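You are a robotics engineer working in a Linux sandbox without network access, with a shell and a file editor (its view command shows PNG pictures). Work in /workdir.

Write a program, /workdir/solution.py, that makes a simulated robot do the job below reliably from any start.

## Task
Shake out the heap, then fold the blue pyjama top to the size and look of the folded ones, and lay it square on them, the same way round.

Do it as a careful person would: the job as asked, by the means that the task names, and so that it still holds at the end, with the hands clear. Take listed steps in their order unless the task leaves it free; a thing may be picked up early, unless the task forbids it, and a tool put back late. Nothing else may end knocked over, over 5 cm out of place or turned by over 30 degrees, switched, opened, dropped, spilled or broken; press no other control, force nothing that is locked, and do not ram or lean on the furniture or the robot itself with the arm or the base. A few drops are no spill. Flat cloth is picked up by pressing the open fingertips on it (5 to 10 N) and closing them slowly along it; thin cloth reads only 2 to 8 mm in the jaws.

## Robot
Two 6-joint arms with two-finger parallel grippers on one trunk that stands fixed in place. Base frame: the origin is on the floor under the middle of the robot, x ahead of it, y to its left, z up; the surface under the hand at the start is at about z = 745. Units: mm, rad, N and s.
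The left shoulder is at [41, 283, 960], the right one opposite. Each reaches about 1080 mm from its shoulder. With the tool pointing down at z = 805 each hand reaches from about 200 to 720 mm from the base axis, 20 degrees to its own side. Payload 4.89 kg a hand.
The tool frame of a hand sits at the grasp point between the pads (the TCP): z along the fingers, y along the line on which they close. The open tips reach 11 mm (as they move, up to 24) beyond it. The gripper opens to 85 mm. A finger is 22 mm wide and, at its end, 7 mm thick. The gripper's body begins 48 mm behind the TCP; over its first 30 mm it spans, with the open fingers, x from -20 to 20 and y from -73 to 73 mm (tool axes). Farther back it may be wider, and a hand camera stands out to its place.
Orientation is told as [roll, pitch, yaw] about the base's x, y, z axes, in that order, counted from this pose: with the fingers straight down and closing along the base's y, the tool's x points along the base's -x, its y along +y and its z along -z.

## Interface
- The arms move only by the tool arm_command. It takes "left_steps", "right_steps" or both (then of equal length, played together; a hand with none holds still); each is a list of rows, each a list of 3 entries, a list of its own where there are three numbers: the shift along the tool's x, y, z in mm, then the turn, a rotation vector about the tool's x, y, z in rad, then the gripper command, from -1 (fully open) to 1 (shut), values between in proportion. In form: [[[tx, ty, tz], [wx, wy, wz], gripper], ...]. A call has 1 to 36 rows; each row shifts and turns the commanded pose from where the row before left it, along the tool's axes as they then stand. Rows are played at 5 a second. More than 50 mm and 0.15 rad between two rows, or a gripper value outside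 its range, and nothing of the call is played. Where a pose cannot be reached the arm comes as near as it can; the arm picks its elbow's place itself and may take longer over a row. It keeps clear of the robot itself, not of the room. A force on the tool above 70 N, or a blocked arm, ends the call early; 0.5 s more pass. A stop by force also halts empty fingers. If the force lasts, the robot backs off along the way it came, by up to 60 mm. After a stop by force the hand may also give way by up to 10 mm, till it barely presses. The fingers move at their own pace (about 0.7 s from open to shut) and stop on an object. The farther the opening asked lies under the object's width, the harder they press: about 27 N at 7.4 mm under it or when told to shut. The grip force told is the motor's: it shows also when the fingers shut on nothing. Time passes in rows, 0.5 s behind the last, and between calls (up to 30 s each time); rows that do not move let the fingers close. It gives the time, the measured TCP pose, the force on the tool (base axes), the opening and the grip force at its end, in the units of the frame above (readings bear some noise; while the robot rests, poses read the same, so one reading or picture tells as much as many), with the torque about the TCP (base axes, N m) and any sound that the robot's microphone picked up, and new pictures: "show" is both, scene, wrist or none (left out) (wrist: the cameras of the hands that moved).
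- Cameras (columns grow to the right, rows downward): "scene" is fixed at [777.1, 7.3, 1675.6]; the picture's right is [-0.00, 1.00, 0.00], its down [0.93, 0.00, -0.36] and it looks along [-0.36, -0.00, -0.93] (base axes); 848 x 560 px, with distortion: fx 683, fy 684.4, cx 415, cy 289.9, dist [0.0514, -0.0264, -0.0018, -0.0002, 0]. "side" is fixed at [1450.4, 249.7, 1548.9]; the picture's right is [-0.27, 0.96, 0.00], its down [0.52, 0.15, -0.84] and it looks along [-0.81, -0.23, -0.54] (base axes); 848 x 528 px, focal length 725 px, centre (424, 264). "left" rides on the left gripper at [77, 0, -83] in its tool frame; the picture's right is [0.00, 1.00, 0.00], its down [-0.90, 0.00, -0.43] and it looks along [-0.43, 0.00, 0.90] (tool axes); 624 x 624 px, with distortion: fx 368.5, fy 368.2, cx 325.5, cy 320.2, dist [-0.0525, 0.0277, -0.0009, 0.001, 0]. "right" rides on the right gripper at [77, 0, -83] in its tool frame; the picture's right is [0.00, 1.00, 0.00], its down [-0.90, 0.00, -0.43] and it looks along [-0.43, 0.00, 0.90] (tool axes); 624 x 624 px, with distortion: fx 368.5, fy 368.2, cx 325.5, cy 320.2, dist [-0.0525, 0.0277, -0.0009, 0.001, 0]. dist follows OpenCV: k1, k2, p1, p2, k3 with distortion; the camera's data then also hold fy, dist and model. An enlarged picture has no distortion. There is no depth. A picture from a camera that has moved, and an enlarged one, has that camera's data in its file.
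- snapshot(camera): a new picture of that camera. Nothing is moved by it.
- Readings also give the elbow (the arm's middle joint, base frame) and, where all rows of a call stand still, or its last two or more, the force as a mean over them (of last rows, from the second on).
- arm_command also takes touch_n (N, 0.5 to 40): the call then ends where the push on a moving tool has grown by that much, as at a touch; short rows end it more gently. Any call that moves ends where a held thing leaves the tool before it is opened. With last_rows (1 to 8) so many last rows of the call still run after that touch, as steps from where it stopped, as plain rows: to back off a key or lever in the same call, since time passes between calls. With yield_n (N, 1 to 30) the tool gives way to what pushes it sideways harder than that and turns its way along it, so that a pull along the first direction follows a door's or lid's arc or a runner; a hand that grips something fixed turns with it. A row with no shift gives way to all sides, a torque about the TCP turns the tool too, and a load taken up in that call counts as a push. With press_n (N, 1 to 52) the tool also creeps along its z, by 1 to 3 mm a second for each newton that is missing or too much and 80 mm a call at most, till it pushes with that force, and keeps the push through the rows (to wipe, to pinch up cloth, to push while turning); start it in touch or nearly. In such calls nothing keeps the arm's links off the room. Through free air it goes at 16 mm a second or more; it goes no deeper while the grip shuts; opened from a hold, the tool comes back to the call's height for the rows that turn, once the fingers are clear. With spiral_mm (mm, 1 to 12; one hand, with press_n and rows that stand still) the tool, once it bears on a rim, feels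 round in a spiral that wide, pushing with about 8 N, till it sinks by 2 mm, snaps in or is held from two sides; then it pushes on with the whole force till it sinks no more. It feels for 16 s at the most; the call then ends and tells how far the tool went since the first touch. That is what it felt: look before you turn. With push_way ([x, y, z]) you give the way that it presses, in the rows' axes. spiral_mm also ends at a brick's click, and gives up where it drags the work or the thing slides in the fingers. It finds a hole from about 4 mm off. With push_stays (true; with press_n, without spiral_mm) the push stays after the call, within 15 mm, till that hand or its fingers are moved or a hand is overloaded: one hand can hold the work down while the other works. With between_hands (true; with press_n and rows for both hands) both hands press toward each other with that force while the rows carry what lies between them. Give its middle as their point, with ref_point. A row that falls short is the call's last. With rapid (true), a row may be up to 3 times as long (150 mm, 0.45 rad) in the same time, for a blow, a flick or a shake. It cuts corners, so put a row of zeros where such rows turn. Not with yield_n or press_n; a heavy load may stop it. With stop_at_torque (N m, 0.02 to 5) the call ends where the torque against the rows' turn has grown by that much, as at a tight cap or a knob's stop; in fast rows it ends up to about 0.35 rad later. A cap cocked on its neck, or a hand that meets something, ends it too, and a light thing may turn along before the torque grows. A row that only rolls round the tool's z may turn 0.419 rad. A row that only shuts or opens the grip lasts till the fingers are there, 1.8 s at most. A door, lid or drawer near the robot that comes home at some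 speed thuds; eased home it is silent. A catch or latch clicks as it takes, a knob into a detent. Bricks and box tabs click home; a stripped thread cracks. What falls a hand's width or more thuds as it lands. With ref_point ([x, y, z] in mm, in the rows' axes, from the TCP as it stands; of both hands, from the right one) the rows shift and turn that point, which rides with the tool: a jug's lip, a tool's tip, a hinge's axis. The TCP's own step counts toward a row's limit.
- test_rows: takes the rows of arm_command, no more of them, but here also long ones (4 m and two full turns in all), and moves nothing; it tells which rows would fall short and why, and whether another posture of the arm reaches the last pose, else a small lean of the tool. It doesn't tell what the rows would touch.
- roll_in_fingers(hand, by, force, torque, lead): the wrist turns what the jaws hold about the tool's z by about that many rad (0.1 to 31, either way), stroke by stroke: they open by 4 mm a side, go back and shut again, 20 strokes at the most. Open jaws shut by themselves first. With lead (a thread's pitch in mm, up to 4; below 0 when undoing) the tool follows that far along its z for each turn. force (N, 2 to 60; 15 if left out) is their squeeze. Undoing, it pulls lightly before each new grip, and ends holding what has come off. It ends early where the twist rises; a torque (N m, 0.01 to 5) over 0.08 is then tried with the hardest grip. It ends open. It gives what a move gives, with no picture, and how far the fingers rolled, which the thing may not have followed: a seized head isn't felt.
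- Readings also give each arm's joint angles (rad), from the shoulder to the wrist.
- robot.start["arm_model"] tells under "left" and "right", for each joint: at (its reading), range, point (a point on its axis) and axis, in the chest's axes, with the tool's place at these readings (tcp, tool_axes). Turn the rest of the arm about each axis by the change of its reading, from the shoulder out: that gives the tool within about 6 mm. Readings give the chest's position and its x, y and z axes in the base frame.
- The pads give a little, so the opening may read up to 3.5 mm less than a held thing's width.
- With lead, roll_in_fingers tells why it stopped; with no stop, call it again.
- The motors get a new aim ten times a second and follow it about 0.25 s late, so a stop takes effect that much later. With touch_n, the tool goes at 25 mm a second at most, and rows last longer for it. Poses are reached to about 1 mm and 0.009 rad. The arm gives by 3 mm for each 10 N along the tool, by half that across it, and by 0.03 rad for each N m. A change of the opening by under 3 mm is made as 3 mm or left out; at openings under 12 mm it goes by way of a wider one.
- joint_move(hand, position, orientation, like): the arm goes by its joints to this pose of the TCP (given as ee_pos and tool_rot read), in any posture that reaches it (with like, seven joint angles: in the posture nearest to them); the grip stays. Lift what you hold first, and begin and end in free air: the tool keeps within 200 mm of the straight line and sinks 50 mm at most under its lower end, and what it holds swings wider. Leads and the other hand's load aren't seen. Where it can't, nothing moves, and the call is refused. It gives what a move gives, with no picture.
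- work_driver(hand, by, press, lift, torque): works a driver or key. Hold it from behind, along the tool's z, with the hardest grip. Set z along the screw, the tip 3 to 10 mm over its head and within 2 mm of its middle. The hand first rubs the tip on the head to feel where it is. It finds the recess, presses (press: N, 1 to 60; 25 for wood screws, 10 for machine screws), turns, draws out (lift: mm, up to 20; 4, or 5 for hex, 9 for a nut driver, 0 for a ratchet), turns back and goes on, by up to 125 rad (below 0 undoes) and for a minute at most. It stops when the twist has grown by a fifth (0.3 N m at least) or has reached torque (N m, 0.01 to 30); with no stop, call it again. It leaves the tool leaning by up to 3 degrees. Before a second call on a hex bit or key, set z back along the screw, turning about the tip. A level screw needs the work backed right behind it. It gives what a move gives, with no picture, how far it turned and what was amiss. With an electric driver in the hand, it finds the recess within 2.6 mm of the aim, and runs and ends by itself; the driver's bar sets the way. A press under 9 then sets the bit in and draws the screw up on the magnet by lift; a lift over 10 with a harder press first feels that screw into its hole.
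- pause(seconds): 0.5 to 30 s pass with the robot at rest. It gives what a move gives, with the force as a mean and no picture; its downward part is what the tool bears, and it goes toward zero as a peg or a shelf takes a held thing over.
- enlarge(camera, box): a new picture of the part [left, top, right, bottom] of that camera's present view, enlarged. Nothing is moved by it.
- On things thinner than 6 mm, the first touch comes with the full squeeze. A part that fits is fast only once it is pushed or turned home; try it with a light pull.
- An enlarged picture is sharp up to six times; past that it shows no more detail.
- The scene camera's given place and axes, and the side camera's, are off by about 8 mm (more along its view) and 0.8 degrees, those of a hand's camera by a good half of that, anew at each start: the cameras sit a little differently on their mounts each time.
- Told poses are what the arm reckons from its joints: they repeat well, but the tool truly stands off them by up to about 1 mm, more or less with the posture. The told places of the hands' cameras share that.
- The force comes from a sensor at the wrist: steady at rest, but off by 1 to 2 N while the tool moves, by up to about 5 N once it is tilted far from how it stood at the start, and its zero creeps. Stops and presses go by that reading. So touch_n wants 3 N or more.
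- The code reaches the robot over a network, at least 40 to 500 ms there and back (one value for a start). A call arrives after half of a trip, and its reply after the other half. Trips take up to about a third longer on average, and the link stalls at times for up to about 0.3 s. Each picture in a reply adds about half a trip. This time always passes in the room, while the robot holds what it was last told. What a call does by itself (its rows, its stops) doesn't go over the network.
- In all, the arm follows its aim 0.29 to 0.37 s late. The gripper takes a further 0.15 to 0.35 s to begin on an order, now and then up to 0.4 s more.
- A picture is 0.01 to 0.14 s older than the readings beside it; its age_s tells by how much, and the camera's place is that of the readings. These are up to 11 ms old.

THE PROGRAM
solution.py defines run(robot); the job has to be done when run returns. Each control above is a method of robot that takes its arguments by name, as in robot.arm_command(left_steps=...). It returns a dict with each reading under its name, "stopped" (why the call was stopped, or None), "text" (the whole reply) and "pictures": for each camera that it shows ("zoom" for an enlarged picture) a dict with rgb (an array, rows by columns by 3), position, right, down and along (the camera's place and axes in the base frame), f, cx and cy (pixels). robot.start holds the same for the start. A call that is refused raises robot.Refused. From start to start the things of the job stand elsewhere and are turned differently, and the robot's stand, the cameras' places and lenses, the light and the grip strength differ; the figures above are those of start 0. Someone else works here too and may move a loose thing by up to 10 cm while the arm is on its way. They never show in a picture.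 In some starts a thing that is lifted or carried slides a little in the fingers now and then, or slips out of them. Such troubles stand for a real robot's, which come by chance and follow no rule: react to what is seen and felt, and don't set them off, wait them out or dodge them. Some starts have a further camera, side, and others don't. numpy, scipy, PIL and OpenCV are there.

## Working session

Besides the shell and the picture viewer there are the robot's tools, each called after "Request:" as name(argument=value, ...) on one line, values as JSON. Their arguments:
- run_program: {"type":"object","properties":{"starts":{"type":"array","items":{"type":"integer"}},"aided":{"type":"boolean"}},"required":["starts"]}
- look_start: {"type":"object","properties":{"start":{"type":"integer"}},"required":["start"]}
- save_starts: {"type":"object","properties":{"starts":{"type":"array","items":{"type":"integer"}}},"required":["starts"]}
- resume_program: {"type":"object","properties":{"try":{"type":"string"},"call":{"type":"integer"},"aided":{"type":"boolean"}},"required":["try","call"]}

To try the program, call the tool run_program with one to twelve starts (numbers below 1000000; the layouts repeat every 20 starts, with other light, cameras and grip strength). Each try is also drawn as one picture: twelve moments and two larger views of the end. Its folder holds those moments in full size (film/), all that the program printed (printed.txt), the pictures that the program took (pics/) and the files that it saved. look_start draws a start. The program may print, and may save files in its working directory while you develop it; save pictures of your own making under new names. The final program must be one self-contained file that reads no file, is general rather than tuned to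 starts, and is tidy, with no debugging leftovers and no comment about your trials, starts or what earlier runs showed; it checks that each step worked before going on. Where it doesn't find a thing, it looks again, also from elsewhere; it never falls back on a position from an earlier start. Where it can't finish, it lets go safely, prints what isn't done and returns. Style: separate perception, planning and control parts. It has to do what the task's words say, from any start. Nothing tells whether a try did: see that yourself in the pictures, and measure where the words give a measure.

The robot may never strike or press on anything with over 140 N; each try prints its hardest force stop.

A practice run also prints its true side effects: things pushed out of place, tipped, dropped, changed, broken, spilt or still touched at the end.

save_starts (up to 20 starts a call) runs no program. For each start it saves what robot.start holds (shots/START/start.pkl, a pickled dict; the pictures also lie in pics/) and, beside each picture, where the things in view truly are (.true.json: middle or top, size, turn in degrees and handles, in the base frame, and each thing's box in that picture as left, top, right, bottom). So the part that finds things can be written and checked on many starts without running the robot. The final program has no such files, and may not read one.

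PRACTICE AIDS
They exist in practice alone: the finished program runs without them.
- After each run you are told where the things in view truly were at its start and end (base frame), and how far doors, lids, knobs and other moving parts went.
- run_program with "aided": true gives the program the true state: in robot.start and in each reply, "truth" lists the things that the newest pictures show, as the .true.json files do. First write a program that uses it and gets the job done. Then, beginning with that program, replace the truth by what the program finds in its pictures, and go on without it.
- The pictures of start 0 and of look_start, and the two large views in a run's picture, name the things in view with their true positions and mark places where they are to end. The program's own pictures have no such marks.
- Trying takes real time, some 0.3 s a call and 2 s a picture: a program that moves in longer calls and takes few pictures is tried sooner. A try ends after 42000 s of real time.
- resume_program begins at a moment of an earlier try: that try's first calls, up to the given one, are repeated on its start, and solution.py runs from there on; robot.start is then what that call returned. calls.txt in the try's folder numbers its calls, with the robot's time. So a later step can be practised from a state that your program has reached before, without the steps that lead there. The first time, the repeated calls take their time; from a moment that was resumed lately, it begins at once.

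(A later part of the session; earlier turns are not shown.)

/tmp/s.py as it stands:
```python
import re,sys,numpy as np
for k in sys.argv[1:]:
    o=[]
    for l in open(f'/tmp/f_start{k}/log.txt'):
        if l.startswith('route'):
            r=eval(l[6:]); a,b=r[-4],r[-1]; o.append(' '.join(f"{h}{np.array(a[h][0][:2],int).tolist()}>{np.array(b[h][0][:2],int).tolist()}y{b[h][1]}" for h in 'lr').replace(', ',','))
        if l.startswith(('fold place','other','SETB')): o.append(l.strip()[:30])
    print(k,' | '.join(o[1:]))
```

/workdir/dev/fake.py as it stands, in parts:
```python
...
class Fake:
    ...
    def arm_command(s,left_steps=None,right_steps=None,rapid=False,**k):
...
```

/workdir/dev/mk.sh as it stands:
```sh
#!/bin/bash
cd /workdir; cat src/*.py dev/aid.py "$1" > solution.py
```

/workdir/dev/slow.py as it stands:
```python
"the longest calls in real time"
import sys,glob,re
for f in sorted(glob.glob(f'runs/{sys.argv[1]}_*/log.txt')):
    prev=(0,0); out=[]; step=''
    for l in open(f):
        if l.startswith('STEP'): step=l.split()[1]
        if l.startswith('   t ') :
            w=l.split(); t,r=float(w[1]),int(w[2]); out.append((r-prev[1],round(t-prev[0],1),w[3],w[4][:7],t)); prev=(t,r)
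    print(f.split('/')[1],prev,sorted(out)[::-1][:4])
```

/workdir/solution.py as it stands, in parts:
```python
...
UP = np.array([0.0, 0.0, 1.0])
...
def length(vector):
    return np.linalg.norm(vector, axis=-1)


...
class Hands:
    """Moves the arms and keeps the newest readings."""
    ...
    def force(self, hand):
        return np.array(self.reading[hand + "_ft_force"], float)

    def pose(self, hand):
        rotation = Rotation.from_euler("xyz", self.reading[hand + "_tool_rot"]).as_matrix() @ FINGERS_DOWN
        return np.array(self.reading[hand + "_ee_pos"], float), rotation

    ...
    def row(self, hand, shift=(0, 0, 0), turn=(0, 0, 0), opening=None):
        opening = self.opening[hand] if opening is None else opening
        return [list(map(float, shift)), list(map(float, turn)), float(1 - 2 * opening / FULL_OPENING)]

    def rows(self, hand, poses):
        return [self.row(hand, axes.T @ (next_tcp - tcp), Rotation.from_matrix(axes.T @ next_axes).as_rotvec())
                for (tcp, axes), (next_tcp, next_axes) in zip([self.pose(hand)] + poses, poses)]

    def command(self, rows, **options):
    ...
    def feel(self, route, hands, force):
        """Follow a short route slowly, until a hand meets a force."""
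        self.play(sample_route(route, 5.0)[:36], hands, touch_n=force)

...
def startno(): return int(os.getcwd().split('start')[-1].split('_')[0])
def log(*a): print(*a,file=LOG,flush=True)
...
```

```bash
cd /workdir; for s in 187 176 198; do echo == $s; grep -B2 -A1 " 2 press_n" runs/013_start$s/log.txt | grep -v "route\|STEP\|^--" | cut -c1-210; done | head -70; ls runs/013_start187; tail -5 runs/013_start187/calls.txt | cut -c1-300
```

```text
== 187
   t 31.6 503 3 press_n l:[756, -112, 772] F[-0.5, 0.1, 4.5] w38.4 f0.4 r:[721, -314, 774] F[0.0, 0.1, 2.3] w37.7 f0.1 
   t 33.0 655 3 press_n l:[757, -112, 771] F[-0.8, 0.5, 7.0] w38.4 f0.8 r:[721, -314, 772] F[-0.7, 0.1, 5.7] w37.7 f0.1 
   t 40.4 1347 2 press_n l:[756, -113, 774] F[0.3, -0.1, 1.6] w3.1 f15.1 r:[721, -314, 775] F[0.6, 0.9, 2.6] w5.4 f24.0 
PRINT Looking again, as a move was refused: the controller broke the call off; the robot may have moved
   t 57.0 1700 11 touch_n l:[753, -112, 778] F[0.0, -0.3, 0.6] w38.4 f0.0 r:[759, -315, 778] F[-0.1, -0.5, 2.0] w38.4 f0.0 
   t 58.4 1786 3 press_n l:[753, -112, 772] F[-0.1, 0.1, 5.3] w38.4 f0.7 r:[759, -315, 777] F[-0.5, -0.4, 4.9] w38.4 f0.6 
   t 70.4 2444 2 press_n l:[753, -112, 774] F[-0.2, -0.3, 1.5] w4.1 f36.9 r:[760, -314, 773] F[0.4, 0.2, 2.3] w4.1 f5.8 
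PRINT Looking again, as a move was refused: the controller broke the call off; the robot may have moved
   t 86.9 2708 11 touch_n l:[753, -107, 777] F[0.4, -0.2, 0.4] w38.1 f0.1 r:[754, -308, 778] F[0.0, -0.4, 3.9] w38.4 f1.2 
   t 88.3 2778 3 press_n l:[753, -108, 772] F[-0.4, 0.6, 5.4] w38.1 f0.5 r:[754, -307, 778] F[0.4, -0.3, 5.5] w38.4 f1.0 
   t 95.0 3184 2 press_n l:[753, -108, 773] F[0.6, -1.6, 6.6] w4.1 f38.0 r:[753, -307, 778] F[-0.6, 0.9, 7.4] w3.1 f15.1 
   t 131.5 4111 3 press_n l:[813, -54, 771] F[0.0, 1.2, 3.1] w38.1 f0.1 r:[808, -330, 771] F[0.1, -0.5, 1.3] w38.1 f0.0 
   t 133.0 4160 3 press_n l:[813, -54, 770] F[0.6, 0.5, 6.6] w38.1 f0.8 r:[808, -330, 770] F[-0.7, -0.4, 5.9] w38.1 f0.4 
   t 139.7 4463 2 press_n l:[814, -55, 772] F[1.3, -2.3, 7.6] w4.1 f13.9 r:[808, -329, 771] F[0.3, 1.2, 7.5] w4.4 f11.7 
   t 173.6 5110 3 press_n l:[702, -85, 770] F[-0.4, 0.5, 4.9] w38.1 f0.4 r:[757, -307, 770] F[-0.3, -0.8, 1.9] w38.1 f0.0 
   t 175.1 5164 3 press_n l:[701, -85, 770] F[0.1, -0.5, 7.0] w38.1 f1.1 r:[757, -307, 770] F[-0.4, -0.7, 5.9] w38.4 f0.6 
   t 181.5 5424 2 press_n l:[702, -84, 772] F[1.7, -0.7, 7.5] w2.4 f15.1 r:[758, -306, 771] F[1.4, -0.2, 7.6] w2.4 f10.2 
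   t 210.1 5927 3 press_n l:[779, -70, 776] F[0.4, 0.1, 2.0] w38.4 f0.3 r:[719, -167, 775] F[0.1, -0.8, 2.0] w38.4 f0.5 
   t 211.4 5992 3 press_n l:[780, -71, 774] F[-0.3, 0.2, 5.4] w38.4 f0.7 r:[720, -166, 774] F[0.0, -0.9, 6.5] w38.8 f0.5 
   t 218.4 6354 2 press_n l:[780, -71, 776] F[-0.7, 0.2, 7.5] w4.1 f12.2 r:[720, -166, 775] F[0.9, -1.4, 6.7] w6.8 f19.9 
== 176
   t 34.2 563 3 press_n l:[752, -145, 774] F[0.0, -0.1, 3.6] w38.0 f0.3 r:[750, -344, 771] F[-1.6, -0.4, 3.9] w38.0 f0.3 
   t 35.7 708 3 press_n l:[752, -145, 774] F[-0.4, 0.7, 6.3] w38.4 f0.3 r:[750, -343, 771] F[-1.2, -0.9, 7.6] w38.4 f1.3 
   t 44.3 1400 2 press_n l:[752, -146, 774] F[-0.7, -0.2, 2.3] w3.9 f32.6 r:[751, -343, 773] F[-0.5, -0.6, 2.6] w3.2 f32.7 
PRINT Looking again, as a move was refused: the controller broke the call off; the robot may have moved
   t 63.0 1792 3 press_n l:[787, -136, 773] F[-1.6, -0.2, 6.7] w38.4 f1.2 r:[753, -346, 771] F[-0.8, -0.5, 3.2] w38.4 f0.3 
   t 64.5 1871 3 press_n l:[787, -136, 773] F[-1.9, -0.1, 6.3] w38.4 f1.1 r:[753, -347, 771] F[-1.9, 0.0, 6.4] w38.4 f1.0 
   t 67.8 2055 2 press_n l:[788, -136, 775] F[-1.0, -1.0, 6.6] w3.9 f32.6 r:[753, -346, 772] F[0.6, 0.5, 7.8] w3.7 f32.5 
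   t 106.3 3117 3 press_n l:[890, 413, 770] F[-1.3, -0.1, 3.4] w38.4 f0.4 r:[694, 217, 770] F[-0.5, -0.6, 2.2] w37.5 f0.0 
   t 107.8 3175 3 press_n l:[890, 413, 770] F[-2.0, -0.4, 7.4] w38.9 f1.1 r:[694, 217, 770] F[-1.3, -1.3, 5.7] w37.5 f0.5 
   t 115.3 3469 2 press_n l:[890, 413, 772] F[-2.0, -0.9, 7.2] w2.8 f12.5 r:[696, 218, 771] F[1.7, 0.5, 6.5] w3.7 f33.3 
   t 151.0 4130 3 press_n l:[795, 397, 770] F[-0.9, 0.0, 3.4] w38.4 f0.0 r:[657, 253, 770] F[0.0, 0.0, 2.2] w37.5 f0.2 
   t 152.5 4184 3 press_n l:[795, 397, 770] F[-0.9, -0.7, 7.6] w38.9 f1.4 r:[657, 253, 770] F[-0.5, -0.5, 6.4] w37.5 f0.3 
   t 159.4 4477 2 press_n l:[795, 397, 771] F[0.6, -1.6, 7.4] w2.3 f33.0 r:[658, 253, 771] F[-0.9, -0.6, 7.0] w2.3 f14.9 
   t 189.1 5037 3 press_n l:[678, 228, 776] F[-0.7, 0.1, 0.0] w38.4 f0.1 r:[751, 143, 776] F[-0.1, -0.7, 0.9] w38.4 f0.2 
   t 190.6 5101 3 press_n l:[678, 228, 772] F[-2.2, 0.2, 8.8] w38.9 f1.3 r:[751, 142, 772] F[0.1, -0.8, 4.5] w38.4 f0.8 
   t 193.9 5291 2 press_n l:[678, 227, 774] F[-1.6, -0.7, 8.0] w3.9 f32.6 r:[751, 143, 774] F[0.3, 1.8, 7.1] w4.4 f32.6 
== 198
   t 35.4 692 3 press_n l:[785, -184, 779] F[-0.6, 1.2, 6.0] w38.4 f0.9 r:[747, -355, 775] F[-0.4, -0.1, 3.1] w38.4 f0.6 
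   t 36.9 866 3 press_n l:[786, -184, 779] F[-1.2, 1.0, 6.4] w38.4 f1.1 r:[747, -356, 774] F[-0.2, 0.9, 5.9] w38.4 f1.2 
   t 39.7 1209 2 press_n l:[786, -184, 779] F[-1.3, 0.6, 7.3] w3.5 f43.8 r:[747, -356, 775] F[1.4, -0.2, 6.1] w3.5 f44.0 
   t 84.2 2540 3 press_n l:[679, -139, 770] F[0.1, -0.1, 2.5] w38.4 f0.1 r:[833, -311, 771] F[-0.6, -0.2, 3.9] w38.4 f0.3 
   t 85.7 2594 3 press_n l:[679, -139, 770] F[-0.7, 1.0, 6.0] w38.4 f0.7 r:[833, -311, 771] F[-0.5, -0.1, 5.7] w38.7 f0.8 
   t 92.6 2886 2 press_n l:[679, -139, 771] F[0.6, -0.8, 7.5] w2.9 f12.6 r:[833, -311, 773] F[0.6, 1.4, 7.4] w2.9 f8.4 
   t 125.9 3498 3 press_n l:[717, -186, 771] F[-0.1, 0.5, 3.8] w37.6 f0.4 r:[767, -424, 770] F[0.1, 0.1, 2.1] w38.4 f0.3 
   t 127.3 3550 3 press_n l:[717, -186, 770] F[-0.1, 0.1, 5.7] w38.1 f1.2 r:[767, -424, 769] F[-0.4, 0.0, 5.5] w38.4 f0.7 
   t 134.2 3824 2 press_n l:[717, -186, 772] F[0.3, -0.3, 7.4] w3.5 f13.4 r:[767, -424, 771] F[1.0, 1.3, 5.9] w3.2 f12.3 
   t 170.1 4591 3 press_n l:[686, -219, 770] F[0.1, 0.8, 2.5] w38.4 f0.1 r:[811, -450, 770] F[0.1, 0.2, 2.1] w38.4 f0.3 
   t 171.5 4644 3 press_n l:[686, -219, 770] F[0.1, -0.1, 6.4] w38.7 f0.4 r:[811, -450, 770] F[-0.4, -0.4, 6.0] w38.4 f1.2 
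   t 178.6 4917 2 press_n l:[687, -219, 771] F[1.3, -0.8, 7.5] w3.5 f26.1 r:[812, -449, 771] F[0.5, 1.6, 7.6] w4.5 f14.4 
   t 216.2 5647 3 press_n l:[711, -110, 770] F[-0.1, 0.5, 3.4] w38.1 f0.2 r:[919, -472, 770] F[0.2, -0.4, 3.4] w38.1 f0.2 
   t 217.7 5698 3 press_n l:[711, -110, 770] F[0.0, -0.1, 7.1] w38.1 f0.2 r:[919, -472, 769] F[-1.1, -0.6, 7.9] w38.4 f1.3 
   t 225.1 5980 2 press_n l:[712, -111, 772] F[1.3, -0.8, 6.3] w3.2 f44.1 r:[919, -471, 771] F[0.1, 1.5, 7.6] w2.9 f43.6 
01_survey.pkl
02_pile.pkl
03_look.pkl
04_look.pkl
05_look.pkl
06_look.pkl
07_look.pkl
08_half.pkl
09_stack.pkl
calls.txt
film
film.png
log.txt
pics
printed.txt
solution.py
128 236.0 s arm_command
129 236.2 s snapshot
130 236.4 s snapshot
131 236.7 s enlarge
132 236.9 s enlarge
```

```bash
cd /workdir; for b in 012 011 009; do python3 dev/slow.py $b | cut -c1-200; done; diff old/src_012/50_control.py src/50_control.py; grep -n "def pinch" -A16 old/src_009/50_control.py
```

```text
012_start120 (151.8, 4241) [(307, 6.4, '2', 'press_n', 102.0), (270, 4.6, '19', 'l:[519,', 144.1), (238, 5.1, '27', 'touch_n', 35.3), (232, 5.3, '22', 'l:[1006', 75.5)]
012_start122 (164.3, 4832) [(458, 7.0, '2', 'press_n', 33.8), (410, 6.6, '29', 'l:[556,', 151.8), (290, 6.4, '2', 'press_n', 111.1), (263, 4.2, '16', 'l:[1044', 49.0)]
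012_start132 (231.5, 5860) [(380, 7.1, '2', 'press_n', 171.1), (350, 6.6, '2', 'press_n', 81.6), (338, 6.8, '2', 'press_n', 127.3), (309, 6.2, '21', 'l:[992,', 50.3)]
012_start134 (194.3, 4885) [(394, 6.9, '2', 'press_n', 173.5), (341, 7.2, '2', 'press_n', 86.1), (332, 6.5, '27', 'l:[534,', 180.0), (285, 6.9, '2', 'press_n', 130.1)]
012_start136 (160.0, 4663) [(414, 6.7, '2', 'press_n', 30.6), (401, 7.0, '28', 'l:[663,', 147.9), (356, 5.8, '25', 'l:[1078', 46.9), (340, 6.9, '2', 'press_n', 72.9)]
012_start138 (205.5, 5845) [(508, 7.0, '29', 'l:[879,', 56.0), (449, 10.9, '2', 'press_n', 186.9), (360, 7.4, '2', 'press_n', 90.1), (344, 6.7, '28', 'l:[869,', 148.6)]
012_start141 (192.8, 5141) [(425, 7.0, '2', 'press_n', 41.0), (353, 6.8, '24', 'l:[1063', 61.0), (286, 7.2, '26', 'l:[1039', 104.6), (279, 6.8, '2', 'press_n', 136.8)]
012_start144 (167.3, 4613) [(381, 6.3, '28', 'l:[592,', 155.4), (352, 5.4, '18', 'l:[1068', 46.7), (344, 6.7, '2', 'press_n', 74.0), (298, 6.5, '2', 'press_n', 115.8)]
012_start153 (212.1, 5959) [(462, 6.5, '2', 'press_n', 153.6), (425, 6.7, '2', 'press_n', 33.6), (336, 6.9, '2', 'press_n', 112.7), (316, 4.9, '16', 'l:[1042', 49.0)]
012_start155 (166.0, 4791) [(443, 10.7, '2', 'press_n', 114.4), (434, 6.6, '24', 'l:[1063', 47.4), (423, 6.8, '2', 'press_n', 30.0), (268, 6.2, '25', 'l:[1073', 84.5)]
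012_start157 (252.7, 6712) [(459, 6.6, '28', 'l:[883,', 46.2), (363, 6.7, '2', 'press_n', 75.0), (311, 3.7, '2', 'press_n', 31.2), (284, 6.9, '2', 'press_n', 118.4)]
012_start159 (198.2, 5320) [(332, 7.0, '2', 'press_n', 67.8), (278, 6.8, '2', 'press_n', 109.5), (261, 6.0, '24', 'l:[967,', 157.9), (251, 3.4, '2', 'press_n', 26.6)]
011_start100 (31.4, 389) [(136, 1.5, '3', 'press_n', 31.4), (130, 3.2, '11', 'touch_n', 29.9), (25, 5.3, '8', 'l:[758,', 26.7), (24, 5.1, '6', 'l:[732,', 21.4)]
011_start101 (219.5, 6225) [(598, 0.0, '8', 'press_n', 49.7), (597, 0.0, '8', 'press_n', 24.5), (462, 8.2, '8', 'press_n', 82.1), (325, 8.3, '8', 'press_n', 129.1)]
011_start102 (225.9, 6255) [(593, 0.0, '8', 'press_n', 36.1), (586, 0.0, '8', 'press_n', 67.6), (389, 8.3, '8', 'press_n', 109.1), (359, 8.4, '8', 'press_n', 160.2)]
011_start103 (214.3, 6048) [(493, 4.9, '8', 'press_n', 29.2), (394, 8.1, '8', 'press_n', 70.1), (367, 8.1, '8', 'press_n', 195.9), (352, 6.4, '28', 'l:[1057', 43.2)]
011_start104 (223.0, 6162) [(594, 0.0, '8', 'press_n', 26.9), (588, 0.0, '8', 'press_n', 52.0), (410, 8.2, '8', 'press_n', 83.8), (286, 8.2, '8', 'press_n', 165.9)]
011_start105 (24.8, 518) [(248, 3.1, '11', 'touch_n', 23.5), (135, 1.3, '3', 'press_n', 24.8), (56, 4.9, '16', 'l:[757,', 20.4), (20, 3.5, '7', 'l:[550,', 8.2)]
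011_start106 (191.9, 5565) [(600, 0.0, '8', 'press_n', 25.1), (389, 6.2, '27', 'l:[608,', 179.6), (363, 8.0, '8', 'press_n', 173.4), (304, 8.1, '8', 'press_n', 134.8)]
011_start107 (250.4, 6647) [(554, 7.9, '8', 'press_n', 35.2), (389, 7.8, '8', 'press_n', 195.6), (361, 8.0, '8', 'press_n', 234.3), (342, 8.0, '8', 'press_n', 155.2)]
011_start108 (49.6, 1356) [(599, 0.0, '8', 'press_n', 24.0), (148, 2.9, '11', 'touch_n', 22.6), (113, 1.4, '3', 'press_n', 24.0), (107, 2.9, '11', 'touch_n', 48.3)]
011_start109 (186.7, 5201) [(510, 7.0, '26', 'l:[834,', 52.8), (460, 4.9, '8', 'press_n', 35.5), (322, 8.1, '8', 'press_n', 84.1), (289, 8.6, '8', 'press_n', 168.8)]
011_start110 (205.8, 5629) [(592, 0.0, '8', 'press_n', 28.3), (478, 5.1, '8', 'press_n', 59.8), (440, 5.1, '22', 'l:[490,', 193.8), (406, 8.0, '8', 'press_n', 188.7)]
011_start111 (197.3, 5941) [(591, 0.0, '8', 'press_n', 36.5), (542, 8.7, '8', 'press_n', 77.9), (517, 8.7, '8', 'press_n', 178.5), (371, 8.2, '8', 'press_n', 132.9)]
009_start0 (150.1, 4658) [(346, 5.9, '2', 'r:[719,', 20.2), (276, 5.9, '2', 'press_n', 126.7), (256, 6.6, '26', 'l:[831,', 79.6), (225, 5.9, '2', 'press_n', 58.0)]
009_start10 (164.4, 5242) [(365, 5.9, '2', 'r:[641,', 19.3), (354, 5.9, '2', 'press_n', 11.8), (283, 5.9, '2', 'r:[713,', 146.4), (257, 5.8, '2', 'l:[794,', 76.9)]
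009_start16 (87.2, 2902) [(348, 5.9, '2', 'press_n', 11.9), (345, 6.0, '2', 'r:[746,', 19.8), (278, 6.8, '26', 'l:[1011', 75.9), (257, 6.0, '2', 'r:[747,', 27.0)]
009_start2 (135.9, 4163) [(327, 6.1, '2', 'press_n', 13.6), (221, 6.5, '26', 'l:[743,', 68.4), (201, 5.2, '17', 'l:[549,', 120.9), (187, 5.2, '18', 'l:[650,', 94.7)]
009_start7 (160.8, 5276) [(367, 5.9, '2', 'l:[759,', 20.9), (355, 5.9, '2', 'press_n', 13.1), (345, 5.9, '2', 'l:[758,', 28.2), (276, 5.9, '2', 'press_n', 125.1)]
009_start8 (136.8, 4219) [(323, 5.3, '22', 'l:[894,', 24.4), (319, 6.0, '2', 'press_n', 111.7), (242, 5.7, '18', 'l:[736,', 88.1), (226, 6.6, '21', 'l:[983,', 58.7)]
84:    def pinch(self, hands, force=PINCH_FORCE):
85-        """Press the open fingertips on the cloth below them and close them along it."""
86-        for _ in range(4):
87-            self.press(hands, 3, force)
88-            if all(self.force(hand)[2] > 0.55 * force for hand in hands):
89-                break
90-        for hand in hands:
91-            self.opening[hand] = 0.0
92-        self.press(hands, 2, force)
93-        for _ in range(2):
94-            slack = [hand for hand in hands if self.holds(hand) and self.reading[hand + "_finger_force"] < FIRM_GRIP]
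95-            if not slack:
96-                break
97-            for opening in (13.0, 0.0):
98-                self.opening.update(dict.fromkeys(slack, opening))
99-                self.stand(slack, 1 if opening else 2)
100-
```

```bash
cd /workdir; cat src/60_eyes.py src/24_garment.py; cat dev/fake.py dev/dry.py
```

```text
# ---------------------------------------------------------------------------
# Control: the hand cameras
# ---------------------------------------------------------------------------

SURVEY_SPOTS = np.array([(540, 0), (860, 0), (700, -330), (700, 330), (420, 0)], float)
WIDE_VIEW = 260.0
STACK_Z = TABLE_Z + 40       # a first guess at the pile's height
FREE_RIM = 0.93


class Eyes:
    """Looks with the hand cameras, and keeps track of the table and the pile."""

    def __init__(self, hands):
        self.hands = hands
        self.table = None
        self.offsets = np.zeros((2, 2))     # of the two cameras from their told places

    @property
    def pile(self):
        return self.hands.pile

    def view(self, target, radius, slant=0, turns=(0,)):
        self.hands.travel(viewpoints(target, radius, self.pile, slant, turns))
        pictures = [self.hands.robot.snapshot(camera=hand)["pictures"][hand] for hand in HANDS]
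        return list(map(shifted, pictures, self.offsets))

    def close_ups(self, pictures, points, z):
        points = np.concatenate([at_height(points, height) for height in (TABLE_Z, z + 30)])
        pictures = [self.hands.robot.enlarge(camera=hand, box=box_round(picture, points))["pictures"]["zoom"]
                    for hand, picture in zip(HANDS, pictures)]
        return list(map(shifted, pictures, self.offsets))

    def view_pile(self, pile):
        return self.close_ups(self.view(pile.origin, 190), pile.corners(50), pile.top)

    def survey(self):
        """Find the table and the pile on it; returns where the heap was seen."""
        pictures = self.view(SURVEY_SPOTS[0], WIDE_VIEW)
        for spot in SURVEY_SPOTS[1:]:
            pictures += self.view(spot, WIDE_VIEW)
            self.table = find_table(pictures)
            for moon in sight_moons(pictures, STACK_Z) if self.table else []:
                self.hands.pile = self.pile_under(moon)
                if self.pile:
                    sighting = sight_garment(pictures, self.table, self.pile)
                    return sighting[0].mean(0) if sighting else spot
        raise Setback("the folded tops are nowhere to be seen")

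    def pile_under(self, moon):
        """The pile that bears this moon, with its height, or None. The moon also tells the cameras' offsets."""
        views = [self.view(moon, 190, 22), self.view(moon, 190, 0, (90, 60, 0)), self.view(moon, 190, -10)]
        fix = triangulate_moon(views, moon, STACK_Z)
        if fix is None:
            return None
        place, offsets = fix
        self.offsets = self.offsets + offsets
        found = measure_pile(list(map(shifted, views[-1], offsets)), place[:2], float(place[2]))
        return found[0] if found and found[1] > 0.6 else None

    def check_pile(self):
        """Measure the pile anew; while other cloth covers it, it stays as it was seen last."""
        known = self.pile
        found = measure_pile(self.view_pile(known), known.origin, known.top)
        if not found or found[1] < FREE_RIM:
            for moon in sight_moons(self.view(known.origin, WIDE_VIEW), known.top):
                if length(moon - known.origin) < 170:
                    again = measure_pile(self.view(moon, 210), moon, known.top)
                    found = again if again and (not found or again[1] > found[1]) else found
        if found:
            pile, free = found
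            if free >= FREE_RIM or max(abs(pile.length - known.length), abs(pile.width - known.width)) < 10:
                self.hands.pile = pile

    def find_garment(self, place, radius, z=CLOTH_Z):
        """The loose top, looked for at a place and then all over the table; None if it isn't there."""
        for spot in [place, *SURVEY_SPOTS]:
            pictures = self.view(spot, radius)
            sighting = sight_garment(pictures, self.table, self.pile)
            for _ in range(2):
                if sighting and not sighting[1]:
                    pictures = self.view((sighting[0].min(0) + sighting[0].max(0)) / 2, WIDE_VIEW + 20)
                    sighting = sight_garment(pictures, self.table, self.pile)
            if sighting:
                points = sighting[0]
                return Garment(self.close_ups(pictures, points, z), (points.min(0) + points.max(0)) / 2, z, self.pile)
            radius = WIDE_VIEW
        return None

    def see_stack(self):
        """What lies on the pile, seen together with it."""
        return Garment(self.view_pile(self.pile), self.pile.origin, self.pile.top + 28)


# ---------------------------------------------------------------------------
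# Perception: the garment
# ---------------------------------------------------------------------------

# The top as it lies flat, front up: down from the collar's points, and across toward the wearer's left.
FLAT_AREA = 152000.0
TOP_EDGE = np.array([(13, 0), (12, 25), (7, 40), (1, 49), (10, 58), (17, 75), (29, 100), (44, 130)], float)
ARMHOLE = np.array([(52, 128), (62, 124), (72, 122), (82, 120), (92, 119), (102, 119), (112, 121)], float)
NECKLINE = np.array([(62 - across ** 2 / 80, across) for across in range(-30, 31, 5)])
PRINT = np.array([(135, -23.5), (134, 23), (105, 43), (167, 43)])      # the moon and its three stars
SHOULDER_SPAN, SHOULDER_EDGE = 230.0, 36.5
BODY_WIDTH, SLEEVE_SPAN = 308.0, 450.0
CONTOUR_STEP = 2.0


def mean_frame(frames):
    return Frame(np.mean([frame.origin for frame in frames], axis=0),
                 float(azimuth(sum(heading(frame.axis) for frame in frames))))


@dataclass
class Corner:
    """A part of the outline that sticks out."""
    index: int
    point: np.ndarray           # well inside its tip
    outward: float
    sharpness: float
    stitched: float             # the length of stitched edge beside it


@dataclass
class Shoulders:
    frame: Frame                # its origin lies midway between the two shoulders' edges
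    face_up: bool
    misfit: float

    def belong_to(self, print_frame):
        along, across = print_frame.local(self.frame.origin)
        return abs(along - SHOULDER_EDGE) < 45 and abs(across) < 35 and abs(wrap(self.frame.axis - print_frame.axis)) < 15

    def facing(self, bar):
        """+1 if a bar from the right hand to the left one points to the wearer's left, else -1."""
        return 1 if (abs(wrap(bar - self.frame.axis - 90)) < 90) == self.face_up else -1


@dataclass
class Front:
    frame: Frame                # at the collar, as the print gives it
    outline: np.ndarray
    neckline: float             # how plainly it shows


def contour_of(view, mask):
    """Evenly spaced points round a mask, anticlockwise."""
    contours = cv2.findContours(mask.astype(np.uint8), cv2.RETR_EXTERNAL, cv2.CHAIN_APPROX_NONE)[0]
    points = view.corner + view.step * max(contours, key=len)[:, 0, ::-1]
    if cv2.contourArea(points.astype(np.float32), oriented=True) < 0:
        points = points[::-1]
    points = ndimage.gaussian_filter1d(points, 1.5, axis=0, mode="wrap")
    run = np.r_[0, np.cumsum(length(np.diff(points, axis=0)))]
    return np.stack([np.interp(np.arange(0, run[-1], CONTOUR_STEP), run, values) for values in points.T], -1)


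def stitched_edge(views, contour):
    """Where a line of stitches runs a finger's width inside the outline, as at a hem or a cuff."""
    normals = heading(azimuth(ndimage.gaussian_filter1d(contour, 6, axis=0, order=1, mode="wrap")) + 90)[:, None]
    points = contour[:, None] + np.arange(10.0, 20.0)[:, None] * normals
    strength = np.max([view.line_strength(points, normals) for view in views], axis=0)
    return ndimage.uniform_filter1d(strength, 13, axis=0, mode="wrap").max(1) > 0.6


def find_corners(view, mask, contour, stitched, radius=44.0):
    cells = view.grid[::3, ::3][mask[::3, ::3]]
    fill = cv2.filter2D(mask.astype(np.float32), -1, disc(radius) / disc(radius).sum(), borderType=cv2.BORDER_CONSTANT)
    fill = view.sample(fill, contour)
    corners = []
    for index in np.flatnonzero((fill == ndimage.minimum_filter1d(fill, 35, mode="wrap")) & (fill < 0.43)):
        tip = contour[index]
        near = cells[length(cells - tip) < 1.6 * radius]
        outward = azimuth(tip - near.mean(0))
        cap = near[((near - tip) @ heading(outward) > -30) & (length(near - tip) < radius)]
        beside = CONTOUR_STEP * stitched.take(index + np.arange(-20, 21), mode="wrap").sum()
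        corners.append(Corner(int(index), cap.mean(0), float(outward), 0.5 - float(fill[index]), float(beside)))
    return corners


def find_print(view, mask):
    """The frame at the collar that the moon and stars give, or None if they don't lie smooth and whole."""
    marks = print_marks(view, mask)
    axis = print_axis(marks)
    if axis is None:
        return None
    points = np.array([point for point, _ in marks])
    frame = Frame(points[0] - Frame(np.zeros(2), axis).point(*PRINT[0]), axis)
    gaps = length(frame.point(*PRINT.T)[:, None] - points)
    shown = gaps.min(1) < 16
    if shown.sum() < 3:
        return None
    seen, drawn = (p[:, 0] + 1j * p[:, 1] for p in (points[gaps.argmin(1)[shown]], PRINT[shown]))
    turn = np.angle(((seen - seen.mean()) * (drawn - drawn.mean()).conj()).sum())
    origin = seen.mean() - drawn.mean() * np.exp(1j * turn)
    return Frame(np.array([origin.real, origin.imag]), float(np.degrees(turn)))


def neckline_strength(view, frame):
    """From 0 to 1: how plainly the seam round the front of the collar shows where the frame has it."""
    shifts = np.array(list(product(np.arange(-10.0, 11.0), np.arange(-8.0, 9.0, 2))))[:, None]
    normals = heading(frame.axis + np.degrees(np.arctan(NECKLINE[:, 1] / 40)))
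    return float(view.line_strength(frame.point(*np.moveaxis(NECKLINE + shifts, -1, 0)), normals).mean(1).max())


def shoulder_lines(contour):
    """Stretches of the outline that have the shape of two shoulders and a collar: (misfit, frame)."""
    ahead = contour[(np.arange(len(contour))[:, None] + np.arange(170)) % len(contour)]
    far = length(ahead - contour[:, None]) >= SHOULDER_SPAN
    found = []
    for stretch, end in zip(ahead[::2], far.argmax(1)[::2]):
        if end:
            frame = Frame((stretch[0] + stretch[end]) / 2, float(azimuth(stretch[end] - stretch[0])) + 90)
            along, across = frame.local(stretch[:end]).T
            drawn = np.interp(np.abs(across), *TOP_EDGE.T[::-1]) - SHOULDER_EDGE
            found.append((float(np.sqrt(np.mean((along - drawn) ** 2))), frame))
    return sorted((pair for pair in found if pair[0] < 9), key=lambda pair: pair[0])


def find_shoulders(view, mask):
    """The shoulders, if they lie flat with the collar between them and an armhole seam on each side."""
    shifts = np.arange(-14.0, 15.0)[:, None]
    best = None
    for misfit, frame in shoulder_lines(contour_of(view, mask))[:40]:
        sideways, downward = heading(frame.axis + 90), heading(frame.axis)
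        seams = [view.line_strength(frame.point(ARMHOLE[:, 0] - SHOULDER_EDGE, side * (ARMHOLE[:, 1] + shifts)), sideways)
                 for side in (1, -1)]
        seams = [ndimage.maximum_filter1d(seam, 5, axis=0).mean(1).max() for seam in seams]
        collar = view.line_strength(frame.point(np.arange(20.0, 42.0)[:, None] - SHOULDER_EDGE, np.arange(-24, 25, 6.0)), downward)
        collar = ndimage.maximum_filter1d(collar, 5, axis=0).mean(1).max()
        chest = view.sample(mask, frame.point(np.arange(20, 141, 20.0)[:, None], np.arange(-110, 111, 20.0))).mean()
        misfit += 5 * (2 - sum(seams)) + 4 * (1 - collar) + 40 * (1 - chest)
        if misfit < 9.5 and (best is None or misfit < best[0]):
            best = misfit, frame
    if best is None:
        return None
    misfit, frame = best
    chest = frame.point(np.arange(50, 161, 2.0)[:, None], np.arange(-70, 51, 2.0))
    return Shoulders(frame, view.sample(mask & view.light, chest).mean() > 0.04, misfit)


class Garment:
    """The top as both hand cameras see it at a height; a pile beside it is left out."""

    def __init__(self, pictures, centre, z, pile=None):
        self.views = [TopView(picture, centre, 340, z) for picture in pictures]
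        self.unknown = [~view.seen | (pile is not None and view.hidden_by(pile, 12)) for view in self.views]
        self.masks = [(pieces(opened(view.cloth() & ~unknown, 3), 1) or [np.zeros_like(unknown)])[0]
                      for view, unknown in zip(self.views, self.unknown)]
        either = self.masks[0] | self.masks[1]
        parts = pieces(either & (self.masks[0] | self.unknown[0]) & (self.masks[1] | self.unknown[1]), 2500)
        if not parts:
            raise Setback("the top isn't where it was expected")
        self.mask = parts[0]
        view = self.views[0]
        self.centre, self.openness = view.middle(self.mask), view.area(self.mask) / FLAT_AREA
        self.contour = contour_of(view, self.mask)
        self.stitched = stitched_edge(self.views, self.contour)
        self.corners = find_corners(view, self.mask, self.contour, self.stitched)

    def shoulders(self):
        found = [find_shoulders(view, mask) for view, mask in zip(self.views, self.masks) if mask.any()]
        found = [one for one in found if one and (self.front is None or one.belong_to(self.front.frame))]
        found.sort(key=lambda one: one.misfit)
        if not found:
            return None
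        agreeing = [one.frame for one in found if length(one.frame.origin - found[0].frame.origin) < 25]
        return replace(found[0], frame=mean_frame(agreeing))

    @cached_property
    def front(self):
        """The front, if the print on it shows."""
        frames = list(map(find_print, self.views, self.masks))
        shown = [seen for seen in zip(self.views, self.masks, frames) if seen[2]]
        if not shown:
            return None
        views, masks, frames = zip(*shown)
        mask = common_mask(views, masks, [frame.point(*PRINT[0]) for frame in frames])
        return Front(mean_frame(frames), contour_of(views[0], mask), max(map(neckline_strength, views, frames)))

    def edge_between(self, first, second):
        """Of the shorter way round between two corners: how straight it is, and its stitched length."""
        count = len(self.contour)
        start, steps = min(((a.index, (b.index - a.index) % count) for a, b in ((first, second), (second, first))),
                           key=lambda way: way[1])
        stretch = (start + np.arange(steps + 1)) % count
        chord = length(self.contour[first.index] - self.contour[second.index])
        return chord / (CONTOUR_STEP * steps), CONTOUR_STEP * self.stitched[stretch].sum()


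@dataclass
class HalfFold:
    """The top lying front up with its bottom folded under: how far down a frame its edges lie."""
    frame: Frame
    collar: float
    hem: float
    fold: float
    slope: float = 0.0

    def fold_at(self, across):
        return self.fold + self.slope * across


def measure_half_fold(garment, pinched_in_front):
    front = garment.front
    if front is None or front.neckline < 0.48:
        raise Setback("the front doesn't lie smooth on top after the first fold")
    along, across = front.frame.local(front.outline).T
    edge = (np.abs(across) < 105) & (along > PRINT[0, 0] + 15)
    if edge.sum() < 50:
        raise Setback("the fold doesn't show")
    slope, fold = np.polyfit(across[edge], along[edge], 1)
    # The side that was pinched is drawn toward the shoulders, and a bent collar straightens when the top is lifted.
    lowest_collar, front_length = (6.0, 384.0) if pinched_in_front else (-13.0, 400.0)
    top = HalfFold(front.frame, min(along[np.abs(across) < 65].min(), lowest_collar), 2 * fold - front_length, fold, slope)
    if abs(slope) > 0.12 or np.abs(along - top.fold_at(across))[edge].max() > 12:
        raise Setback("the fold isn't straight")
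    low = across[along > fold - 45]
    if min(low.max(), -low.min()) < BODY_WIDTH / 2 - 35:
        raise Setback("the top is gathered at the fold")
    if top.collar < -38 or along.min() < top.collar - 5:
        raise Setback("cloth sticks out above the collar")
    return top
"kinematic stand-in for the robot that draws flat textures: catches program and planning errors"
import sys,os,pickle,json,time,glob,cv2,numpy as np
sys.path.insert(0,'/workdir/dev'); from data import *
S=load_src(); globals().update({k:S[k] for k in 'TopView Frame Box heading azimuth pieces at_height length wrap Posture Rotation FINGERS_DOWN HANDS find_print find_shoulders grown'.split()})
def cut(pic,c,z,frame_of,r=330):
    v=TopView(pic,c,r,z); m=min(pieces(S['opened'](v.cloth(),3),6000),key=lambda p:length(v.middle(p)-c)); f=frame_of(v,m)
    g=f.point(np.arange(-450,450.)[:,None],np.arange(-450,450.)); rgb=v.redraw(np.asarray(pic['rgb'],'f4')); w=np.median(rgb[v.seen&~grown(m,20)&grown(m,40)],0)
    return np.dstack([v.sample(rgb[...,i]/w[i]*200,g) for i in range(3)]+[v.sample(m,g)]).astype('f4')
def textures():
    if os.path.exists('/tmp/tex.pkl'): return pickle.load(open('/tmp/tex.pkl','rb'))
    T={}; L=lambda n:pickle.load(open('/workdir/runs/009_start%s.pkl'%n,'rb'))
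    d=L('10/a_sleeves'); t=blue(d['truth']); oc=np.array(t['own_corners'])[:,:2]; c=np.array(t['centre'][:2])
    T['sleeves']=cut(d['zoom']['right'],c,751,lambda v,m:Frame(oc[:2].mean(0),azimuth(oc[0]-oc[1])-90))
    d=L('2/b_hem'); T['flat']=cut(d['zoom']['right'],np.array(blue(d['truth'])['centre'][:2]),751,lambda v,m:find_shoulders(v,m).frame)
    x=T['flat'][:,::-1].copy(); y=grown(x[...,0]>x[...,2]-5,3)&~grown(x[...,3]<.5,8); x[y,:3]=np.median(x[x[...,3]>.9],0)[:3]; T['back']=x
    d=L('10/d_half'); T['half']=cut(d['zoom']['right'],np.array(blue(d['truth'])['centre'][:2]),759,find_print)
    d=L('10/h_end'); T['packet']=cut(d['zoom']['right'],np.array(blue(d['truth'])['centre'][:2]),800,find_print)
    s=pickle.load(open('/workdir/runs/003_start10/s1.pkl','rb')); s['truth']=json.load(open('/workdir/shots/10/pics/000_scene.true.json'))['things']; x=max([t for t in s['truth'] if 'yaw' in t],key=lambda t:t['centre'][2]); c=np.array(x['centre'][:2])
    T['pile']=cut(s['pictures']['right'],c,786,lambda v,m:Frame(c,x['yaw']-90),170); c=np.array(blue(s['truth'])['centre'][:2])
    T['heap']=cut(s['pictures']['right'],c,770,lambda v,m:Frame(c,0.),150)
    pickle.dump(T,open('/tmp/tex.pkl','wb')); return T
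TEX=textures()
class Fake:
    class Refused(Exception): pass
    def __init__(s,k):
        s.start=pickle.load(open(f'/workdir/shots/{k%20}/start.pkl','rb')); tr=json.load(open(f'/workdir/shots/{k%20}/pics/000_scene.true.json'))['things']
        x=max([t for t in tr if 'yaw' in t],key=lambda t:t['centre'][2]); s.pile=Box(np.array(x['centre'][:2]),x['yaw']-90,229,189,786.)
        s.cloth=('heap',Frame(np.array(blue(tr)['centre'][:2]),0.),770); s.st=dict(s.start); s.n=0; s.track=[]; s.good=1 if k//20%2==0 else -1; s.cpu=0; s.k=k
    def arm_command(s,left_steps=None,right_steps=None,rapid=False,**k):
        s.st=dict(s.st); s.n+=1; was=s.st['left_grip_width']; P={}; s.st['stopped']=None
        if left_steps and right_steps: assert len(left_steps)==len(right_steps)
        for h,rows in(('left',left_steps),('right',right_steps)):
            if not rows: continue
            assert 1<=len(rows)<=36; json.dumps(rows)
            p=np.array(s.st[h+'_ee_pos']); R=Rotation.from_euler('xyz',s.st[h+'_tool_rot']).as_matrix()@FINGERS_DOWN; P[h]=[]
            if k.get('touch_n')==3 and left_steps and right_steps:
                span=length(np.array(s.sp)); rows=rows[:max(1,int(((380 if s.cloth[0]=='heap' else 285)-span)/10))]
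            for t,w,gr in rows:
                f=3 if rapid else 1
                assert np.linalg.norm(t)<=50*f and np.linalg.norm(w)<=.15*f and -1<=gr<=1,(t,w,gr)
                p=p+R@t; R=R@Rotation.from_rotvec(w).as_matrix(); P[h].append(p+22*R[:,2])
                if Posture(h,p,R).stretch>814: print('   !! reach',h,p.round())
                if s.pile.distance(P[h][-1])<0 and P[h][-1][2]<786:
                    if 'touch_n' in k: break
                    print('   !! pile hit',h,p.round())
            if 'press_n' in k: p[2]=772 if s.pile.distance(p)>0 else 815
            s.st[h+'_ee_pos']=p.round(1).tolist(); s.st[h+'_tool_rot']=Rotation.from_matrix(R@FINGERS_DOWN).as_euler('xyz').tolist()
            s.st[h+'_grip_width']=max(3.,(1-gr)*42.5); s.st[h+'_finger_force']=30; s.st[h+'_ft_force']=[0,0,7. if 'press_n' in k else 0]
        s.sp=np.array(s.st['left_ee_pos'])-s.st['right_ee_pos']
        if len(P)==2 and was<4: s.track+=list(zip(P['left'],P['right']))
        if was<4 and s.st['left_grip_width']>20 and len(s.track)>12:
            L,R=s.track[-1]; c=((L+R)/2)[:2]; bar=azimuth(L-R); kind=s.cloth[0]
            def side(z): m=[((a+b)/2)[:2] for a,b in s.track if a[2]>z][-1]; return 1 if (m-c)@heading(bar+90)>0 else -1
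            back=bar+90*side(745+(150 if kind!='half' else 170))
            if kind in('heap','packet'): s.cloth=('sleeves',Frame(c+290*heading(back),back+180),751)
            elif kind=='sleeves': s.cloth=('flat' if (abs(wrap(bar-(back+180)-90))<90)==(s.good>0) else 'back',Frame(c+348*heading(back),back+180),751)
            elif kind in('flat','back'):
                if (abs(wrap(bar-back-90))<90)!=(s.good>0): print('   !! face down',)
                s.cloth=('half',Frame(c-55*heading(back),back),759)
            else: s.cloth=('packet',Frame(c-148*heading(back+90)+84*heading(back),back+90),800)
            s.track=[]; print('   ',s.cloth[0],s.cloth[1].origin.round(),round(wrap(s.cloth[1].axis)),'bar',round(bar),end=';')
        s.st['time_s']=round(s.st['time_s']+.2*len(left_steps or right_steps)+.75,1)
        return s.st
    def render(s,h,box=None):
        t0=time.process_time()
        p=np.array(s.st[h+'_ee_pos']); R=Rotation.from_euler('xyz',s.st[h+'_tool_rot']).as_matrix()@FINGERS_DOWN
        c=dict(position=(p+R@[77,0,-83]).tolist(),right=R[:,1].tolist(),down=(R@[-.903,0,-.43]).tolist(),along=(R@[-.43,0,.903]).tolist(),f=368.,cx=325.,cy=320.)
        if box: z=624/(box[2]-box[0]); assert min(box)>=0 and max(box)<=624 and all(type(b) is int for b in box); c.update(f=368*z,cx=(325-box[0])*z,cy=(320-box[1])*z)
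        v,u=np.indices((624,624)); d=np.array(c['along'])+((u-c['cx'])/c['f'])[...,None]*c['right']+((v-c['cy'])/c['f'])[...,None]*c['down']
        hit=lambda z:(np.array(c['position'])+d*((z-c['position'][2])/np.minimum(d[...,2:],-1e-3)))[...,:2]
        q=hit(745); im=np.where((Box(np.array([1000.,-130]),45.,800,1150).distance(q)<0)[...,None],200.,np.array([120.,100,80]))
        for name,f,z in sorted([s.cloth,('pile',s.pile,786)],key=lambda x:x[2]):
            l=(f.local(hit(z))/(1.065 if name=='pile' else [.965,1] if name=='half' and s.good<0 else .96 if name=='packet' else 1)+450).astype('f4'); t=cv2.remap(TEX[name],l[...,1],l[...,0],cv2.INTER_LINEAR); im=im*(1-t[...,3:])+t[...,:3]*t[...,3:]
        s.cpu+=time.process_time()-t0
        c['position']=(np.array(c['position'])-np.array([4,-6] if h=='left' else [-3,-5])@np.array([c['right'],c['down']])).tolist()
        return dict(c,rgb=im.clip(0,255).astype('u1'))
    def snapshot(s,camera): return dict(s.st,pictures={camera:s.render(camera)})
    def enlarge(s,camera,box): return {'pictures':{'zoom':s.render(camera,box)}}
if __name__=='__main__':
    cv2.setNumThreads(1)
    for k in map(int,sys.argv[2:]):
        os.makedirs(f'/tmp/f_start{k}',exist_ok=True); os.chdir(f'/tmp/f_start{k}'); os.system('rm -f log.txt *.pkl'); t=time.process_time()
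        g={'__name__':'__main__'}; exec(compile(open(sys.argv[1]).read(),sys.argv[1],'exec'),g)
        r=Fake(k); g['run'](r); print('== end',k,r.st['time_s'],r.n,'cpu',round(time.process_time()-t-r.cpu,1),flush=True)
def _cf(s,f):
    s.eyes.check_pile(); g=s.eyes.find_garment(s.place,s.radius,TABLE_Z+16); top=measure_half_fold(g,f); return replace(top,fold=top.collar+(205,237)[startno()//40%2])
Job.check_fold=_cf
def stack_fault(*a): return None
MOST_ROUNDS=5
```

```bash
cd /workdir; cat > dev/p4.py <<'EOF'
ORDER=[162,163,170,186,196,187,176,168,173,181,193,198]
def closing(s,v,hands,press):
    log('VARIANT',v)
    def wig(openings,amp=1.0,rise=0.): return {h:[s.row(h,(amp*(-1)**i,0,-rise),opening=o) for i,o in enumerate(openings)] for h in hands}
    def raw(rows,**o):
        t=time.time(); t0=s.reading['time_s']
        s.reading=s.robot.arm_command(**{h+'_steps':r for h,r in rows.items()},**o); l=s.reading
        log('   c',v,len(next(iter(rows.values()))),'press' if o else 'plain','dt %.1f real %d'%(l['time_s']-t0,time.time()-t),*[f"{h[0]}:z{l[h+'_ee_pos'][2]} F{l[h+'_ft_force'][2]} w{l[h+'_grip_width']} f{l[h+'_finger_force']}" for h in rows],(l['stopped'] or '')[:90],'|',l['text'][:160].replace('\n',' '))
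    s.opening.update(dict.fromkeys(hands,0.))
    if v=='A': raw(wig([28,19,10,0,0,0]),**press)
    if v=='B': raw(wig([0]*8,.3),**press)
    if v=='C': raw(wig([0,0]),**press); raw(wig([0]*4,0),**press)
    if v=='D': raw(wig([28,19,10,0,0,0,0,0],1.,.25))
    if v=='E': raw(wig([19,2.],0),**press); raw(wig([0,0],1.,1.))
    if v=='F': raw(wig([13],0),**press); raw(wig([0]*6,1.,0.))
    raw({h:[s.row(h,s.pose(h)[1].T@UP*15)]*3 for h in hands})
def pinch(s,route,hands):
    i=ORDER.index(startno()); unloaded={h:s.force(h)[2] for h in hands}
    s.feel(route,hands,4.0)
    for n,v in enumerate(('ABCDEF'[i%6],'ABCDEF'[(i+2+i//6)%6])):
        down=np.mean([s.pose(h)[1].T@-UP for h in hands],axis=0)
        press={'press_n':7.,'push_way':(down/length(down)).tolist()}
        for _ in range(4):
            s.command({h:[s.row(h)]*3 for h in hands},**press)
            if all(s.force(h)[2]-unloaded[h]>3.8 for h in hands): break
        closing(s,v,hands,press)
        if n==0:
            s.opening.update(dict.fromkeys(hands,38.))
            s.command({h:[s.row(h,s.pose(h)[1].T@UP*-10)]*4 for h in hands})
    raise StopIteration
Hands.pinch=pinch
EOF
bash dev/mk.sh dev/p4.py; python3 - <<'EOF'
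import re
s=open('/workdir/solution.py').read()
compile(s,'x','exec')
EOF
sed -e "s/,'|',l\['text'\]\[:160\].replace('\\\\n',' ')//" solution.py > /tmp/s.py; python3 dev/fake.py /tmp/s.py 162; tail -12 /tmp/f_start162/log.txt | cut -c1-200
```

```text
== end 162 33.2 17 cpu 2.6
   t 21.6 5 11 touch_n l:[754, -119, 777] F[0, 0, 0] w38.0 f30 r:[718, -312, 777] F[0, 0, 0] w38.0 f30 
   t 23.0 5 3 press_n l:[754, -119, 772] F[0, 0, 7.0] w38.0 f30 r:[718, -312, 772] F[0, 0, 7.0] w38.0 f30 
VARIANT A
   c A 6 press dt 1.9 real 0 l:z772.0 F7.0 w3.0 f30 r:z772.0 F7.0 w3.0 f30 
   c A 3 plain dt 1.3 real 0 l:z817.0 F0 w3.0 f30 r:z817.0 F0 w3.0 f30 
   t 27.8 5 4 l:[754, -119, 777] F[0, 0, 0] w38.0 f30 r:[718, -312, 777] F[0, 0, 0] w38.0 f30 
   t 29.2 5 3 press_n l:[754, -119, 772] F[0, 0, 7.0] w38.0 f30 r:[718, -312, 772] F[0, 0, 7.0] w38.0 f30 
VARIANT C
   c C 2 press dt 1.1 real 0 l:z772.0 F7.0 w3.0 f30 r:z772.0 F7.0 w3.0 f30 
   c C 4 press dt 1.6 real 0 l:z772.0 F7.0 w3.0 f30 r:z772.0 F7.0 w3.0 f30 
   c C 3 plain dt 1.3 real 0 l:z817.0 F0 w3.0 f30 r:z817.0 F0 w3.0 f30 
stopped by plan
```

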